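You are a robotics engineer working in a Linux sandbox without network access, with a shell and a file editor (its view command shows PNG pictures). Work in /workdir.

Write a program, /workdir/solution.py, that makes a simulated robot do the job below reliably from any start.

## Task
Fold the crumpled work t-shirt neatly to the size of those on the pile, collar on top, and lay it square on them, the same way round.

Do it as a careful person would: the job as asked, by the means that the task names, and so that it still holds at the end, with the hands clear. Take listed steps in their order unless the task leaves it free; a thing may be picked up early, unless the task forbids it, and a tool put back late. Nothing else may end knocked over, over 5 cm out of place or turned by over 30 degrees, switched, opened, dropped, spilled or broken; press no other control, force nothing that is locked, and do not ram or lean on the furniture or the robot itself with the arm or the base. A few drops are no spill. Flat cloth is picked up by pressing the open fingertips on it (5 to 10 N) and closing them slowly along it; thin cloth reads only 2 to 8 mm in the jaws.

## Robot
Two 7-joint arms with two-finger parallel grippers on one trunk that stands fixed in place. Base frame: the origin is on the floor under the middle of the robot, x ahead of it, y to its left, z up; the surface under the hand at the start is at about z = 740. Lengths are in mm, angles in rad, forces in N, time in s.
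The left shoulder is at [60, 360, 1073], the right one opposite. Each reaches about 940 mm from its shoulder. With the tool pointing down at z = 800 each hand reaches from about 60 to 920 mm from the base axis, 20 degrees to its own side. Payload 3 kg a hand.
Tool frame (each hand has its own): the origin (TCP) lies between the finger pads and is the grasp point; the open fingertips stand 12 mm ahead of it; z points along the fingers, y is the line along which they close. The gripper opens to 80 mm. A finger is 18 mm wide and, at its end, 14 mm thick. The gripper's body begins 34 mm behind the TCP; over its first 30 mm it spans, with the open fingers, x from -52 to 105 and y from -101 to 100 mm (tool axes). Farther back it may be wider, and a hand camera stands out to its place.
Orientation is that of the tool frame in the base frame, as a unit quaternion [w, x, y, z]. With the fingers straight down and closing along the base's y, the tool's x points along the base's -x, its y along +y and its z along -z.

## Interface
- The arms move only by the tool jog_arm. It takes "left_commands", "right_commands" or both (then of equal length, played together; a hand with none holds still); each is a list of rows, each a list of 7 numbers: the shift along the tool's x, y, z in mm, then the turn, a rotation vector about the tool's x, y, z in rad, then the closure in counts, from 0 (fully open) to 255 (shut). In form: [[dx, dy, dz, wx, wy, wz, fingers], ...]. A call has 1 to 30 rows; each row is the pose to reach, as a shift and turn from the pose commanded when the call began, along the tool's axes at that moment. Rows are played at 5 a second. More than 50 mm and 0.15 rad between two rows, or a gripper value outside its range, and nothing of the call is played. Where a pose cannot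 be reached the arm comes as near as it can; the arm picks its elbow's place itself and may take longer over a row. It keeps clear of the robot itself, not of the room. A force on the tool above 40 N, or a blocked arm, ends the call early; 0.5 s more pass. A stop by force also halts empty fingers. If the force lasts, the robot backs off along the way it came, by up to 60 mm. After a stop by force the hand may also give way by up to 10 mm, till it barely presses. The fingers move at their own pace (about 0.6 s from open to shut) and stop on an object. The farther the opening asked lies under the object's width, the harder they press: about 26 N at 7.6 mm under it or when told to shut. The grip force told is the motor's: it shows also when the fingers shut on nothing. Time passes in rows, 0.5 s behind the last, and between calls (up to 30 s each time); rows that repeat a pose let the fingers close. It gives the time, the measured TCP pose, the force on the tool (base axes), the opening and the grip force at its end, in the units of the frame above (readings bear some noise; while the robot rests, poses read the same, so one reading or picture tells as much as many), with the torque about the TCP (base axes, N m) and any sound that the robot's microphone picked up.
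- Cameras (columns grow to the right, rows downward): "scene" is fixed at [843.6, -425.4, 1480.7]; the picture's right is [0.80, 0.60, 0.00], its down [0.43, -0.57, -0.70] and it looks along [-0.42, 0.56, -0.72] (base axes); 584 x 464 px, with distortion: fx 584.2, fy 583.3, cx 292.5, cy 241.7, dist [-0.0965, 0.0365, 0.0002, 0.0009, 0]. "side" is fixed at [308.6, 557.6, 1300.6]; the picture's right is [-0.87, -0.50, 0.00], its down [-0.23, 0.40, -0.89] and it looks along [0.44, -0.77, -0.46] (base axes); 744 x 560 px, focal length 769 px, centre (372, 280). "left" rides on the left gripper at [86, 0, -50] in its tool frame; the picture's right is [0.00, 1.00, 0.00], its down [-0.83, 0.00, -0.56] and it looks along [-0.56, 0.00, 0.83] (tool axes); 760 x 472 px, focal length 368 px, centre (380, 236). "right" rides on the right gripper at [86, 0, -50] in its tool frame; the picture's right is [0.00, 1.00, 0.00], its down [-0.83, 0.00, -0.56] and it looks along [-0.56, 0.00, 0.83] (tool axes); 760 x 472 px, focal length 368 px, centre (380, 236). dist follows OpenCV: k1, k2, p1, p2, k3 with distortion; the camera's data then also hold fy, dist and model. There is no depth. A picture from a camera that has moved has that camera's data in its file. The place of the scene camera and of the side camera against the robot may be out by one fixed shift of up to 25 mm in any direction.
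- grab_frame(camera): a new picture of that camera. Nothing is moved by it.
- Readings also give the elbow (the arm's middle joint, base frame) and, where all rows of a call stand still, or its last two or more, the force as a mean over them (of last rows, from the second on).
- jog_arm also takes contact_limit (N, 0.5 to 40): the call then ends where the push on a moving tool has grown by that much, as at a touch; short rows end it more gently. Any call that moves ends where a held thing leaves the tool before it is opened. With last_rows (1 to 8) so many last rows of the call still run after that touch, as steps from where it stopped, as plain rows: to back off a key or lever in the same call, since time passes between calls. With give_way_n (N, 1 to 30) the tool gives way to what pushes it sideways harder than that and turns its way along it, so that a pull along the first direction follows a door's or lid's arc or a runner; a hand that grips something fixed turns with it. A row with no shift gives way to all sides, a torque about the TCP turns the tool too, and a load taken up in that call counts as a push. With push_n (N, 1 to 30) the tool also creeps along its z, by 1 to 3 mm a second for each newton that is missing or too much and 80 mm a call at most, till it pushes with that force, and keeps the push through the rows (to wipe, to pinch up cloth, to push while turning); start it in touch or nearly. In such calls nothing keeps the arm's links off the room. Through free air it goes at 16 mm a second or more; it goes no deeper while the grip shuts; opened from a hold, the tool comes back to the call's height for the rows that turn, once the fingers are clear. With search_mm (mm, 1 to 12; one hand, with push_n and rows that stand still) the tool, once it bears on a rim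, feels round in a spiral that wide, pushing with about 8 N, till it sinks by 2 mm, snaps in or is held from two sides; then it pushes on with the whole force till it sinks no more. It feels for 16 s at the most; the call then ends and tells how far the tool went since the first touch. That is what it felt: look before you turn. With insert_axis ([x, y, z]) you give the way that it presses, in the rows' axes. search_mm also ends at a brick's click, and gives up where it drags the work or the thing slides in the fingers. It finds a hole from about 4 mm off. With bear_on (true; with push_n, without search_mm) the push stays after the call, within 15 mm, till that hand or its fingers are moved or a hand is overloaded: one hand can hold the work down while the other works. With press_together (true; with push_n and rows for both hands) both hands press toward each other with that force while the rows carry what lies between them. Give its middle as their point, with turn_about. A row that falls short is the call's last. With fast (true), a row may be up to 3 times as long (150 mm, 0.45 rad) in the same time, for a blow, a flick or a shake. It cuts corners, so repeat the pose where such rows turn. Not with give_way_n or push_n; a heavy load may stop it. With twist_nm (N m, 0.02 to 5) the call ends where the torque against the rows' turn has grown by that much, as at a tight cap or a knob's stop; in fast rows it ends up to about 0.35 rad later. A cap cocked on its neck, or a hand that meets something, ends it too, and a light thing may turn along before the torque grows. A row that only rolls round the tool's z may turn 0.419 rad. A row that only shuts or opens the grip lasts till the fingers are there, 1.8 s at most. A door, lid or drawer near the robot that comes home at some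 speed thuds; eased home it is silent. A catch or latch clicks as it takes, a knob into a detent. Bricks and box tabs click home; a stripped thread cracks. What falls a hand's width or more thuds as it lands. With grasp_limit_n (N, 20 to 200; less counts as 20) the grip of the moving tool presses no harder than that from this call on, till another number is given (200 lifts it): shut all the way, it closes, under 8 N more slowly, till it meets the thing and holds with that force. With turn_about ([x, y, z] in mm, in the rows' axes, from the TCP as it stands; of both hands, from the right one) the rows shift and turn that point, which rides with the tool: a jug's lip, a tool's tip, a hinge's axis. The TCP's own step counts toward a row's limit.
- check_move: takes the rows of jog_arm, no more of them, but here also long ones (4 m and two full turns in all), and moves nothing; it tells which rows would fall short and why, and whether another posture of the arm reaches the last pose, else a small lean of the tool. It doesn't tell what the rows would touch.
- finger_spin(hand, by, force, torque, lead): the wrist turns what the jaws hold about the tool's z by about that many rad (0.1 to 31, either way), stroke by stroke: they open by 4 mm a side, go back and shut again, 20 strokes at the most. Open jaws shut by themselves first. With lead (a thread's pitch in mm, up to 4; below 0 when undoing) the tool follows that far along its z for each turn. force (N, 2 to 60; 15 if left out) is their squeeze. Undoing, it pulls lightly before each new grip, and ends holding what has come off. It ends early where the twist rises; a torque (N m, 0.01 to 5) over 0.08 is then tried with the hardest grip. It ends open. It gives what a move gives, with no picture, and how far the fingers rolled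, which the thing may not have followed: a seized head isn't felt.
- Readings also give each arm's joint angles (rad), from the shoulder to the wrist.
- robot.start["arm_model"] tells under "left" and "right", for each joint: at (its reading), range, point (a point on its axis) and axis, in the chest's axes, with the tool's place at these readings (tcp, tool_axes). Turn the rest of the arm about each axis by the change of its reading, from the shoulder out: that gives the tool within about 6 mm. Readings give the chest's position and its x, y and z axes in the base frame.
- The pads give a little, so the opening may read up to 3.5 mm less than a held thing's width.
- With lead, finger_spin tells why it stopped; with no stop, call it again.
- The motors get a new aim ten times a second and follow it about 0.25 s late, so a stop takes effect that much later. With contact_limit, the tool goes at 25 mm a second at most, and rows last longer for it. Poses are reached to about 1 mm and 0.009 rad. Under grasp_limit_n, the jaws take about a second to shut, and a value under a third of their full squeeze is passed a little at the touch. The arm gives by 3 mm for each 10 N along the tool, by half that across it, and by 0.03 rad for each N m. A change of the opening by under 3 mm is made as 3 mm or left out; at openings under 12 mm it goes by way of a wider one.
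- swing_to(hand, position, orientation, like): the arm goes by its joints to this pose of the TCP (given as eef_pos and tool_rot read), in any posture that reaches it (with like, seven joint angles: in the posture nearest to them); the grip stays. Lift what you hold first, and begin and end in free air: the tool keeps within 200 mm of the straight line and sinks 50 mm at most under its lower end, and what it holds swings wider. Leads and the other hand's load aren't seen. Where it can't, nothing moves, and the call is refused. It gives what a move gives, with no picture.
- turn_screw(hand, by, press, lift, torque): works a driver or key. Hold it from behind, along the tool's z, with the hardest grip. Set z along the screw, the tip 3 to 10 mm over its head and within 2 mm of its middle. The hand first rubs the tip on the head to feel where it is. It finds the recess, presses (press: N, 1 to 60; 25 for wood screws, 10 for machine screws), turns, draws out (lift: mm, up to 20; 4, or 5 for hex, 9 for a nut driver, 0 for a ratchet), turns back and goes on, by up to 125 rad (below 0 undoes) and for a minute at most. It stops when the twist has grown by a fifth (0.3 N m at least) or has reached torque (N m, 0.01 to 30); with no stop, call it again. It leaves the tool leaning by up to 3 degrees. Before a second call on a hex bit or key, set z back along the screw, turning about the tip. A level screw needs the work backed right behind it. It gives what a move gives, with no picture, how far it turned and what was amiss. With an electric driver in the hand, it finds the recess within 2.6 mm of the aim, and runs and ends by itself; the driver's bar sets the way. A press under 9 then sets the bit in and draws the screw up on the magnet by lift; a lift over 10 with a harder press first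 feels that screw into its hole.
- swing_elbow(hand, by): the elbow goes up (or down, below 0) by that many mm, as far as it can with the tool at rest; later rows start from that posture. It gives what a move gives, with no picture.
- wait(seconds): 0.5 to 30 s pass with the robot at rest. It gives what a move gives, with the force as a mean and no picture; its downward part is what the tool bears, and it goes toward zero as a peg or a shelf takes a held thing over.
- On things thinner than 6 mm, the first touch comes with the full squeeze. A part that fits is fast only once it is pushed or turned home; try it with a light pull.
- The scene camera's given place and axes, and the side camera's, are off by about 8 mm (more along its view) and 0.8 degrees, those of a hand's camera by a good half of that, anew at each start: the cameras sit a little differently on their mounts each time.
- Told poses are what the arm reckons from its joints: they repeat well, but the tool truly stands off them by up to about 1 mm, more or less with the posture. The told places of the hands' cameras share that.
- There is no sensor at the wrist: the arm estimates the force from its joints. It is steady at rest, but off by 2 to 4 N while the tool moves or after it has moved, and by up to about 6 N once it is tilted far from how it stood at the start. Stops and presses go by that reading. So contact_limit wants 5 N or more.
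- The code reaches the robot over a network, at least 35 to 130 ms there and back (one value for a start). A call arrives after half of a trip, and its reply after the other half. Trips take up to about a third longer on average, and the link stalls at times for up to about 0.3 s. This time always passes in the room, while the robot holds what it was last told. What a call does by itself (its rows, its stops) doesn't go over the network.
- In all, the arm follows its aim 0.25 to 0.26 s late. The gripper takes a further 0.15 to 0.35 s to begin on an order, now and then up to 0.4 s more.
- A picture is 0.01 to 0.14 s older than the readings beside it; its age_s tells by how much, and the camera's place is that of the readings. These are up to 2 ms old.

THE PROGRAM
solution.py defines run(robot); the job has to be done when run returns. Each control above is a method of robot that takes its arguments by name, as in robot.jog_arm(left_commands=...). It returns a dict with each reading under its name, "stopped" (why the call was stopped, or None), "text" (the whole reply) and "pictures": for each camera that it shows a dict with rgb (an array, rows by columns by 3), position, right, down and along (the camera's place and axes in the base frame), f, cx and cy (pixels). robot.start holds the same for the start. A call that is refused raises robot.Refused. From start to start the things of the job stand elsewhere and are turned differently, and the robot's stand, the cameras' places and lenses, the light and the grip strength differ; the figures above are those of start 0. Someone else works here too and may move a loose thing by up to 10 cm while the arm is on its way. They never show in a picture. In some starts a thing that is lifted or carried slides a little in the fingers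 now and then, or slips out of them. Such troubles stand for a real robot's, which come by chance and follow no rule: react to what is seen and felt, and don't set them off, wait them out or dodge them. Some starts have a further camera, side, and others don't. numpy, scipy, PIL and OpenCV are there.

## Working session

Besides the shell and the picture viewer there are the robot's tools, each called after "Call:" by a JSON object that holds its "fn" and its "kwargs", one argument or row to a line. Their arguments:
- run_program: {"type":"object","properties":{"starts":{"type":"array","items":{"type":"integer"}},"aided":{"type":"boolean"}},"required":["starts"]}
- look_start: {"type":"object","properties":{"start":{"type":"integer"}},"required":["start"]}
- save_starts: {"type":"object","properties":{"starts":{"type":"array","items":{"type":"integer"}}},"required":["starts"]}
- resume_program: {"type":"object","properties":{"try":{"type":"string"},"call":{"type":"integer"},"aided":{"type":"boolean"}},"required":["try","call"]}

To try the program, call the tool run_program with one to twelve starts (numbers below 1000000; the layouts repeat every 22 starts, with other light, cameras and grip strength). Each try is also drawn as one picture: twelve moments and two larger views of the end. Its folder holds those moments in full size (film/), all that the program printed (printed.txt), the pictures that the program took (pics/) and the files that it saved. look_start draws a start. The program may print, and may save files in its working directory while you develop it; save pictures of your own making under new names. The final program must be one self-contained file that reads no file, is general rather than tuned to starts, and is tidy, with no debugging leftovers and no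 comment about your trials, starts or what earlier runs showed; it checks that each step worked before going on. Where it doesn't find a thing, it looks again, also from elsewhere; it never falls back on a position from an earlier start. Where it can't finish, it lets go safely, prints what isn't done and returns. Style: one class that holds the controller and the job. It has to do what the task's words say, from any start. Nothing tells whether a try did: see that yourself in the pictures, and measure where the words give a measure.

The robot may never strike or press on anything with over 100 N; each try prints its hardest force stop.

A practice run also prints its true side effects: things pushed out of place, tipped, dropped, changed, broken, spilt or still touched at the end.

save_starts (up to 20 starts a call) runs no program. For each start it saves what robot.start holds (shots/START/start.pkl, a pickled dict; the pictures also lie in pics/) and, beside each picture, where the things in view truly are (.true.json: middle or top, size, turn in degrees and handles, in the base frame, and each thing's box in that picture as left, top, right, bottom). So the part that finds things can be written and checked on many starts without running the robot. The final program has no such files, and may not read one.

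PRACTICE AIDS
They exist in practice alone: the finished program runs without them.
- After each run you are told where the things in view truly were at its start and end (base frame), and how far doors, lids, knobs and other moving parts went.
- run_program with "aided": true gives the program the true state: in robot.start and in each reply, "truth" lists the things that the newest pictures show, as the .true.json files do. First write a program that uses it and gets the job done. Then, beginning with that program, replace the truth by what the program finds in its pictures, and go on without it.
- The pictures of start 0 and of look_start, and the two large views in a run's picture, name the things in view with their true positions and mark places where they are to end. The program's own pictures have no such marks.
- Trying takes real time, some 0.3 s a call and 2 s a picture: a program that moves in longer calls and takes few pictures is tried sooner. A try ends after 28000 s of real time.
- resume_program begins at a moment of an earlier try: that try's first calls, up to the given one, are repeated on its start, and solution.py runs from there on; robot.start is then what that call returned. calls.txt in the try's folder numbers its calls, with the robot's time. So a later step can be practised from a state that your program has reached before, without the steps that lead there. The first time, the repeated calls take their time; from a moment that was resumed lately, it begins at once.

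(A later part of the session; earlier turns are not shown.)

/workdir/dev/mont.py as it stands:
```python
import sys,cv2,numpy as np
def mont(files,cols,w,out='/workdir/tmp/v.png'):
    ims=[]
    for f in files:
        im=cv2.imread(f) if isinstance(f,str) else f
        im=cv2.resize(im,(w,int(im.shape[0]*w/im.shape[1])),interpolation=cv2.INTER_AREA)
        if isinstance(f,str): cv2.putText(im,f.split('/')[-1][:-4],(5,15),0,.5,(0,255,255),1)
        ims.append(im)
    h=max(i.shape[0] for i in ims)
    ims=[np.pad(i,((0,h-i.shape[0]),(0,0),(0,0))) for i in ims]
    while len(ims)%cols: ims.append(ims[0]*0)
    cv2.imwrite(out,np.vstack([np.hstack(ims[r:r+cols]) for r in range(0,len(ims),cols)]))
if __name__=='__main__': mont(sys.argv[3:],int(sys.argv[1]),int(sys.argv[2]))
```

View /workdir/tmp/v.png

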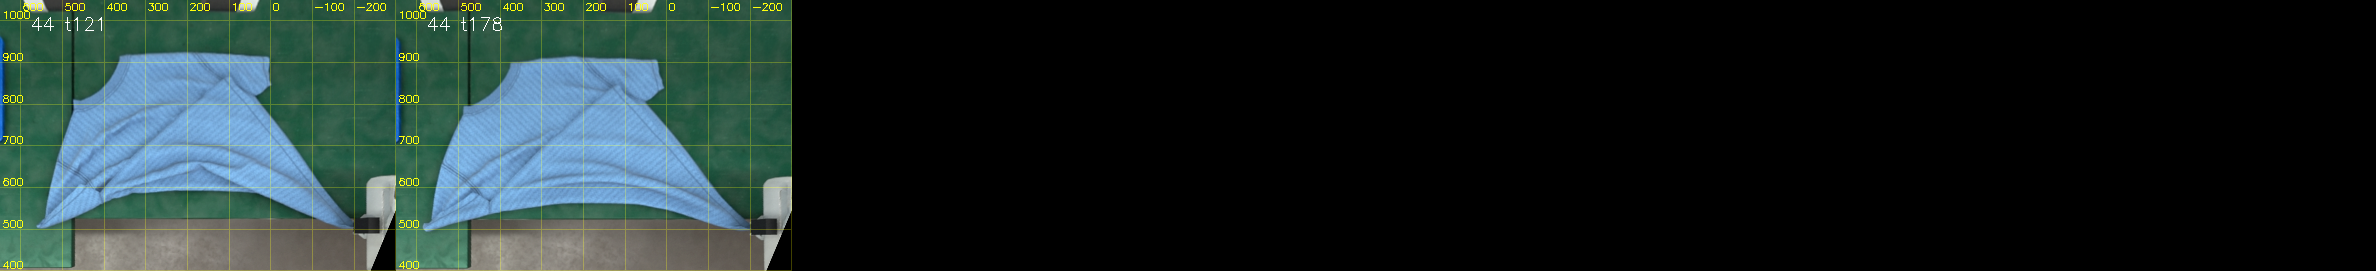

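```bash
cd /workdir; python3 dev/at.py 071 'shoulder*' 5 2.4 400 1050 -300 650 745 50,58,47,64,59,48,51,63
```

```text
15
```

View /workdir/tmp/v.png

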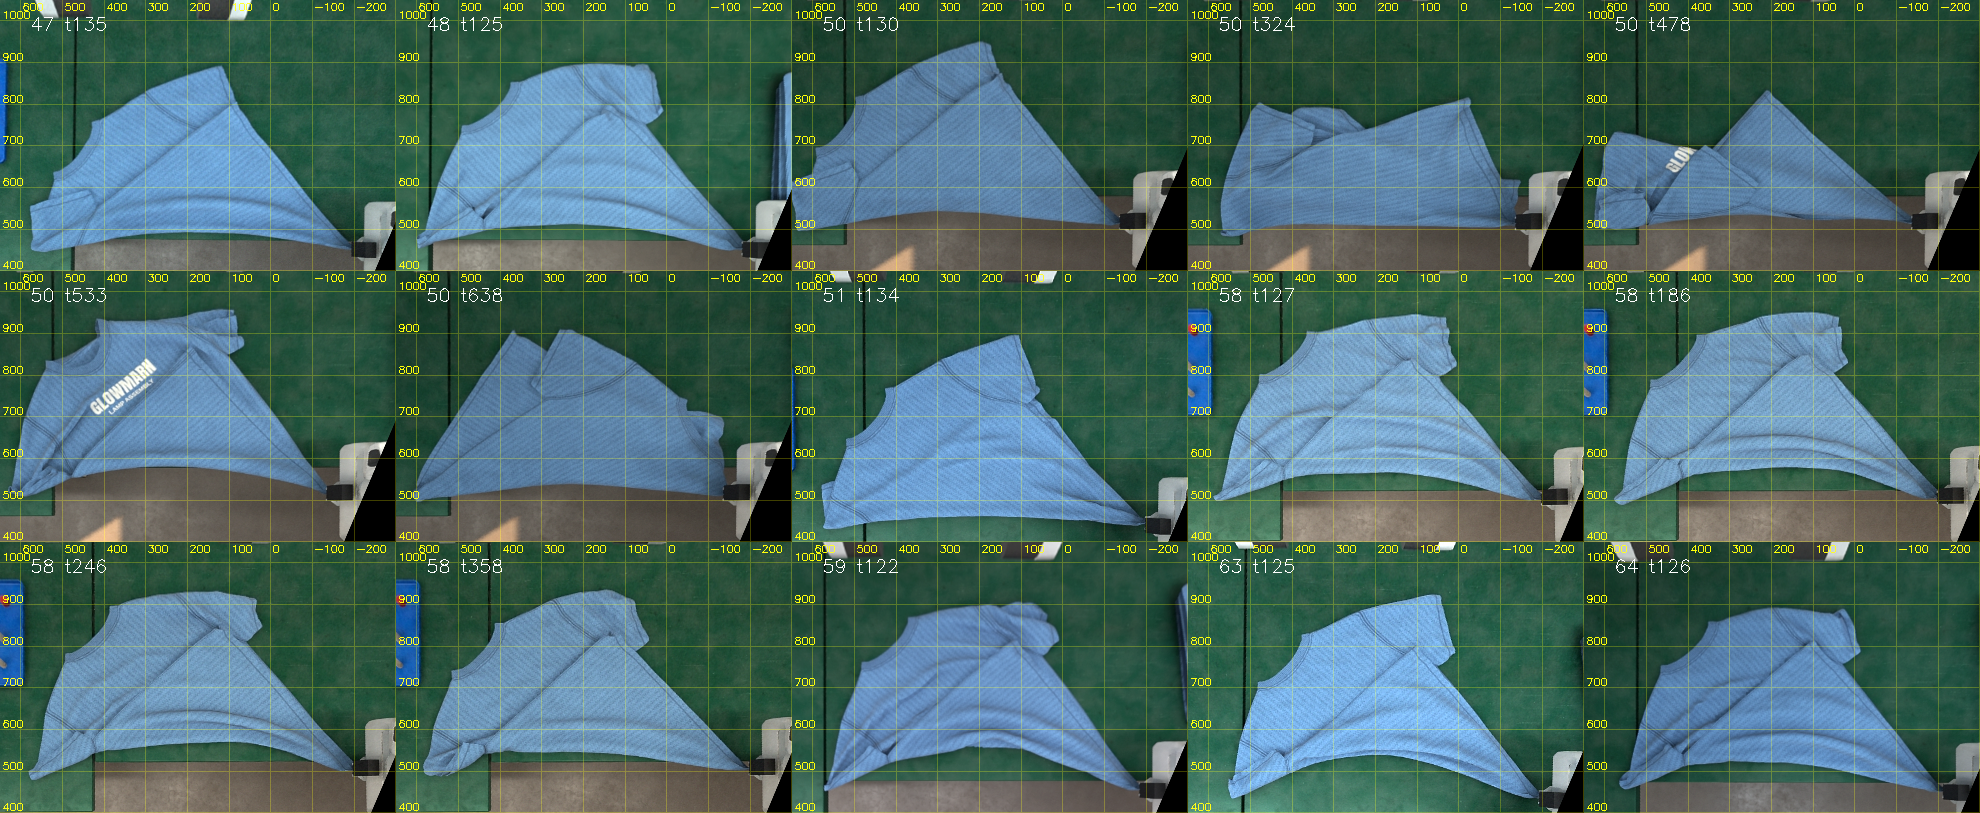

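```bash
cd /workdir; cat dev/fin.py; ls runs/071_start47; tail -5 runs/071_start47/log.txt | cut -c1-400; grep -E '  [TP] ' runs/071_start47/log.txt | tail -14 | cut -c1-300; cat runs/071_start47/printed.txt | tail; ls runs/071_start47/pics | tail -5; cat shots/45/pics/000_scene.true.json | head -c 3000
```

```text
"""fin.py RUN [pick]: last picture of each start, in the frame of the true pile, with its box"""
import sys,glob,re; sys.path.insert(0,'/workdir/dev')
from ortho import *
from mont import mont
a=sys.argv; ims=[]; pick=int(a[2]) if len(a)>2 else -1; res=.9
for d in sorted(glob.glob(f'/workdir/runs/{a[1]}_start*'),key=lambda d:int(d.split('start')[-1])):
    log=open(d+'/log.txt').read(); m=re.findall(r'^\d+ pile \[\[(\S+) (\S+)\] (\S+)\]',log,re.M)
    if ' stack ' not in log: continue
    x,y,yaw=map(float,m[-1]); b=re.findall(r'bias right \[(\S+) (\S+)\]',log); bx,by=map(float,b[0]) if b else (7,-2)
    f=[f for f in sorted(glob.glob(d+'/pics/*right.png')) if '/000_' not in f][pick]
    box=(x+bx-240,x+bx+240,y+by-200,y+by+200)
    im=ortho(load(f),790,res,box)[:,:,::-1].copy(); h,w=im.shape[:2]
    im=cv2.warpAffine(im,cv2.getRotationMatrix2D((w/2,h/2),-yaw,1),(w,h)); im=cv2.convertScaleAbs(im,alpha=1.2)
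    for (L,W,c) in ((372,286,(0,255,255)),):
        for sx in (-1,1):
            for sy in (-1,1):
                p=np.array([w/2+sy*W/2/res,h/2+sx*L/2/res]).astype(int)
                cv2.line(im,tuple(p),(p[0]-sy*30,p[1]),c,1); cv2.line(im,tuple(p),(p[0],p[1]-sx*30),c,1)
    cv2.putText(im,d.split('start')[-1],(6,20),0,.6,(255,255,255),1); ims.append(im)
mont(ims,5 if len(ims)>8 else 4 if len(ims)>3 else len(ims),ims[0].shape[1])
calls.txt
film
film.png
log.txt
pics
printed.txt
solution.py
435   T 23 [[837 -420 781] [853 -578 781] [788 -536 802] [824 -421 794]] neck [904 -521 781] open 0.28 top 823 box [[904 -401 792] [562 -387 798] [564 -632 800] [856 -669 780]]
435 pile [[746 -512] -1.07]
435 returned [[746 -512] -1.07] [[753 -517] 1.14]
437   . free_hands l:[400 540 1150] F[-2, -2, -1] w79.5 r:[660 -516 1270] F[1, -1, 1] w76.8 
438   . free_hands l:[400 540 1150] F[-2, -2, -1] w79.5 r:[660 -516 1270] F[1, -1, 1] w80.0 
65   T 10 [[561 181 759] [600 285 784] [625 367 1119] [560 384 741]] neck [663 368 1058] open 0.09 top 1261 box [[678 384 1130] [587 445 813] [503 266 747] [561 174 747]]
90   T 11 [[583 -239 1240] [580 -296 801] [619 240 741] [562 -161 741]] neck [631 104 744] open 0.2 top 1247 box [[603 -287 860] [642 238 742] [520 251 754] [568 -293 806]]
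135   T 12 [[463 -201 763] [800 79 750] [529 569 741] [895 140 750]] neck [690 457 742] open 0.56 top 770 box 
183   T 13 [[552 -177 747] [813 -187 742] [940 351 741] [601 341 753]] neck [606 476 742] open 0.72 top 773 box 
226   T 14 [[834 -162 742] [584 -156 746] [583 341 759] [921 351 741]] neck [593 486 742] open 0.75 top 779 box 
268   T 15 [[614 -157 749] [582 -156 746] [583 338 759] [654 404 753]] neck [594 486 742] open 0.5 top 779 box 
308   T 16 [[611 444 774] [580 444 771] [584 338 752] [657 393 749]] neck [594 485 742] open 0.25 top 801 box [[714 157 756] [712 484 751] [455 460 763] [466 164 757]]
314   T 17 [[611 444 774] [580 444 771] [584 338 752] [657 393 749]] neck [594 485 742] open 0.25 top 801 box [[714 157 756] [712 484 751] [455 460 763] [466 164 757]]
332   T 18 [[611 444 774] [580 444 771] [584 338 752] [657 393 749]] neck [594 485 742] open 0.25 top 801 box [[714 157 756] [712 484 751] [455 460 763] [466 164 757]]
352   T 19 [[611 444 774] [580 444 771] [584 338 752] [657 393 749]] neck [594 485 742] open 0.25 top 801 box [[714 157 756] [712 484 751] [455 460 763] [466 164 757]]
358   T 20 [[611 444 774] [580 444 771] [584 338 752] [657 393 749]] neck [594 485 742] open 0.25 top 801 box [[714 157 756] [712 484 751] [455 460 763] [466 164 757]]
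399   T 21 [[776 -32 781] [802 -189 781] [735 -151 802] [764 -34 795]] neck [850 -130 781] open 0.28 top 823 box [[843 -9 793] [501 -16 798] [517 -259 800] [811 -279 780]]
423   T 22 [[839 -257 782] [863 -414 781] [796 -377 802] [824 -260 794]] neck [911 -354 781] open 0.28 top 823 box [[903 -234 792] [561 -242 798] [579 -487 799] [872 -505 780]]
435   T 23 [[837 -420 781] [853 -578 781] [788 -536 802] [824 -421 794]] neck [904 -521 781] open 0.28 top 823 box [[904 -401 792] [562 -387 798] [564 -632 800] [856 -669 780]]
ok 441 2680
200_right.png
210_right.json
210_right.png
217_right.json
217_right.png
{"time_s": 0.0, "things": [{"name": "blue work t-shirt", "centre": [597.0, -1.0, 752.0], "corners": [[722.0, 208.0, 742.0], [565.0, 285.0, 758.0], [469.0, -231.0, 750.0], [681.0, -240.0, 753.0]], "top_z": 792.0, "own_corners": [[538.0, -256.0, 741.0], [691.0, -136.0, 742.0], [669.0, 151.0, 744.0], [567.0, -210.0, 741.0]], "lies_open": 0.33, "neck": [706.0, 130.0, 742.0], "box": [207, 245, 501, 490]}, {"name": "folded work t-shirt", "centre": [735.0, -543.0, 769.0], "size": [286.0, 372.0, 20.0], "yaw": -79.0, "tilt": 0, "foot_top_z": [760.0, 779.0]}, {"name": "folded work t-shirt", "centre": [740.0, -543.0, 749.0], "size": [286.0, 372.0, 20.0], "yaw": -82.0, "tilt": 0, "foot_top_z": [736.0, 762.0]}]}
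```

```bash
cd /workdir; grep -h -E 'pull|lift_by_side' runs/071_start{47,48,59,63,64}/log.txt | cut -c1-170; grep -h -E 'lay_by_side' runs/071_start{47,46}/log.txt | cut -c1-170 | head -30
```

```text
110 pull 636 0.1
112 pull 666 1.2
115 pull 696 0
117 pull 726 1.25
120 pull 756 1.05
155   . lift_by_side l:[638 382 1372] F[1, -1, -2] w2.9 r:[642 -182 1384] F[0, -1, 0] w3.5 
159 pull 585 1.2
161 pull 605 0.6
163 pull 625 0.95
207   . lift_by_side l:[640 438 1372] F[1, -4, -2] w3.2 r:[640 -182 1386] F[-1, 1, -1] w4.1 
102 pull 638 -0.2
104 pull 668 0.4
107 pull 698 0.55
109 pull 728 -0.2
112 pull 758 0.85
146   . lift_by_side l:[639 420 1371] F[1, -2, -2] w3.1 r:[640 -145 1385] F[-1, 1, 0] w2.5 
149 pull 584 0.05
151 pull 605 1.15
153 pull 625 0.9
194   . lift_by_side l:[640 480 1372] F[1, -2, 0] w3.4 r:[639 -143 1388] F[-1, 4, 0] w4.0 
102 pull 640 0.95
104 pull 670 1.2
107 pull 700 -0.05
109 pull 730 0.35
143   . lift_by_side l:[639 410 1370] F[1, -1, -1] w3.2 r:[640 -152 1384] F[0, 2, -1] w2.9 
146 pull 583 0.4
149 pull 603 0.3
151 pull 623 1.2
186   . lift_by_side l:[640 471 1372] F[1, -3, 0] w2.3 r:[639 -153 1386] F[1, 5, -2] w2.9 
104 pull 640 0.6
106 pull 670 0.65
109 pull 700 1.1
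111 pull 730 0.75
147   . lift_by_side l:[639 397 1370] F[0, 0, 1] w2.7 r:[640 -167 1385] F[0, 1, -2] w3.1 
150 pull 584 -0.15
152 pull 604 0.5
155 pull 624 1.7
197   . lift_by_side l:[640 449 1371] F[-2, -3, 0] w4.0 r:[639 -167 1387] F[0, 4, -1] w3.1 
102 pull 638 1.05
104 pull 668 0.85
107 pull 698 0.75
109 pull 728 1
112 pull 758 1
147   . lift_by_side l:[639 383 1371] F[0, -3, -1] w2.9 r:[640 -180 1385] F[1, 1, -1] w3.1 
150 pull 583 0.1
153 pull 603 0.1
155 pull 623 -0.15
196   . lift_by_side l:[640 431 1370] F[-2, -5, -1] w3.1 r:[640 -182 1386] F[0, 3, 0] w3.6 
166   . lay_by_side l:[939 443 1292] F[-2, -1, -2] w2.9 r:[938 -181 1308] F[1, -1, 3] w3.5 
171   . lay_by_side l:[468 438 772] F[0, -2, -1] w2.9 r:[406 -182 775] F[1, -1, 1] w3.2 
174   . lay_by_side l:[506 443 773] F[-2, -3, -2] w2.9 r:[563 -181 772] F[-1, -1, 2] w3.2 
210   . lay_by_side l:[939 440 1292] F[2, -5, -2] w3.2 r:[940 -183 1309] F[0, 1, -1] w4.1 
215   . lay_by_side l:[451 439 775] F[1, -5, 1] w3.2 r:[415 -180 776] F[1, 2, 0] w3.8 
218   . lay_by_side l:[508 440 773] F[-2, -4, 1] w3.2 r:[555 -182 772] F[-3, 5, 1] w4.1 
154   . lay_by_side l:[940 442 1290] F[1, -4, -2] w2.7 r:[940 -182 1307] F[-4, -4, 0] w2.3 
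159   . lay_by_side l:[466 440 776] F[2, -3, 0] w2.7 r:[406 -181 776] F[3, 1, 0] w2.3 
162   . lay_by_side l:[507 441 773] F[0, -2, 1] w2.7 r:[564 -182 772] F[0, 0, 2] w2.3 
198   . lay_by_side l:[941 447 1291] F[2, -7, -3] w3.1 r:[941 -181 1304] F[-3, -1, -1] w2.7 
203   . lay_by_side l:[453 449 774] F[2, -5, 0] w3.1 r:[417 -180 776] F[2, 2, 1] w2.7 
205   . lay_by_side l:[508 446 773] F[0, -4, 0] w3.1 r:[554 -182 772] F[0, 3, 0] w2.7 
236   . lay_by_side l:[941 441 1289] F[-1, -7, -4] w3.1 r:[940 -183 1305] F[-3, 0, -2] w3.5 
242   . lay_by_side l:[446 442 774] F[2, -6, -1] w3.5 r:[410 -183 775] F[3, 6, 2] w3.9 
245   . lay_by_side l:[514 442 773] F[1, -5, 0] w3.5 r:[561 -182 772] F[0, 3, 2] w3.5 
278   . lay_by_side l:[940 408 1289] F[0, -3, -4] w2.7 r:[940 -183 1304] F[-1, -3, -1] w3.1 
283   . lay_by_side l:[452 404 774] F[1, -2, -2] w2.7 r:[414 -181 775] F[2, 2, 1] w3.1 
286   . lay_by_side l:[507 408 773] F[0, -2, 0] w2.7 r:[556 -182 773] F[1, 2, 1] w3.1 
317   . lay_by_side l:[938 428 1293] F[0, -3, -2] w2.3 r:[940 -184 1310] F[-4, -2, 1] w3.1 
322   . lay_by_side l:[441 424 776] F[1, -2, -1] w2.3 r:[406 -183 775] F[0, 1, 1] w3.1 
325   . lay_by_side l:[515 428 773] F[0, -2, 0] w2.3 r:[563 -181 772] F[1, 1, 2] w3.1 
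357   . lay_by_side l:[939 407 1292] F[1, -3, -2] w3.5 r:[940 -183 1305] F[-2, -3, -2] w3.1 
363   . lay_by_side l:[452 405 773] F[0, -2, -2] w3.5 r:[415 -181 774] F[1, 0, 3] w3.1 
365   . lay_by_side l:[508 406 774] F[0, -2, 0] w3.1 r:[556 -181 773] F[1, -1, 3] w3.1 
```

```bash
cd /workdir; ls runs/072_start24 runs/072_start24/film; grep -E '  T |stack|held|package' runs/072_start24/log.txt | cut -c1-260; python3 - <<'E'
import cv2,glob
a=cv2.imread(sorted(glob.glob('/workdir/runs/072_start24/pics/*right.png'))[-1])
fs=sorted(glob.glob('/workdir/runs/072_start24/film/*'))
print(fs[-3:])
b=cv2.imread(fs[-1]); print(b.shape)
import numpy as np
a=cv2.resize(a[60:420,180:580],None,fx=2,fy=2,interpolation=cv2.INTER_CUBIC)
b=cv2.resize(b,(int(b.shape[1]*720/b.shape[0]),720))
cv2.imwrite('/workdir/tmp/v.png',np.hstack([a,b]))
E
```

```text
runs/072_start24:
calls.txt
film
film.png
log.txt
pics
printed.txt
solution.py

runs/072_start24/film:
00_369s.png
01_369s.png
02_369s.png
03_393s.png
04_393s.png
05_393s.png
06_393s.png
07_393s.png
08_393s.png
09_409s.png
10_409s.png
11_409s.png
370   T 1 [[693 461 745] [599 427 747] [553 361 746] [681 357 749]] neck [584 452 742] open 0.26 top 813 box [[740 138 746] [720 447 743] [453 432 751] [465 151 753]]
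370 package [[597 299] 93 347 292] fill 0.91
383 held {left:[-154 -89] right:[-132 92]} 143 [5.5 5.1]
409   T 2 [[760 34 772] [807 -156 792] [770 -196 817] [724 -44 808]] neck [848 -122 781] open 0.29 top 828 box [[835 -253 784] [820 4 785] [502 -7 810] [518 -258 801]]
409 stack [[8.08 19.49] -4.5] over [9.71 8.44] [-15.29 26]
['/workdir/runs/072_start24/film/09_409s.png', '/workdir/runs/072_start24/film/10_409s.png', '/workdir/runs/072_start24/film/11_409s.png']
(400, 640, 3)
```

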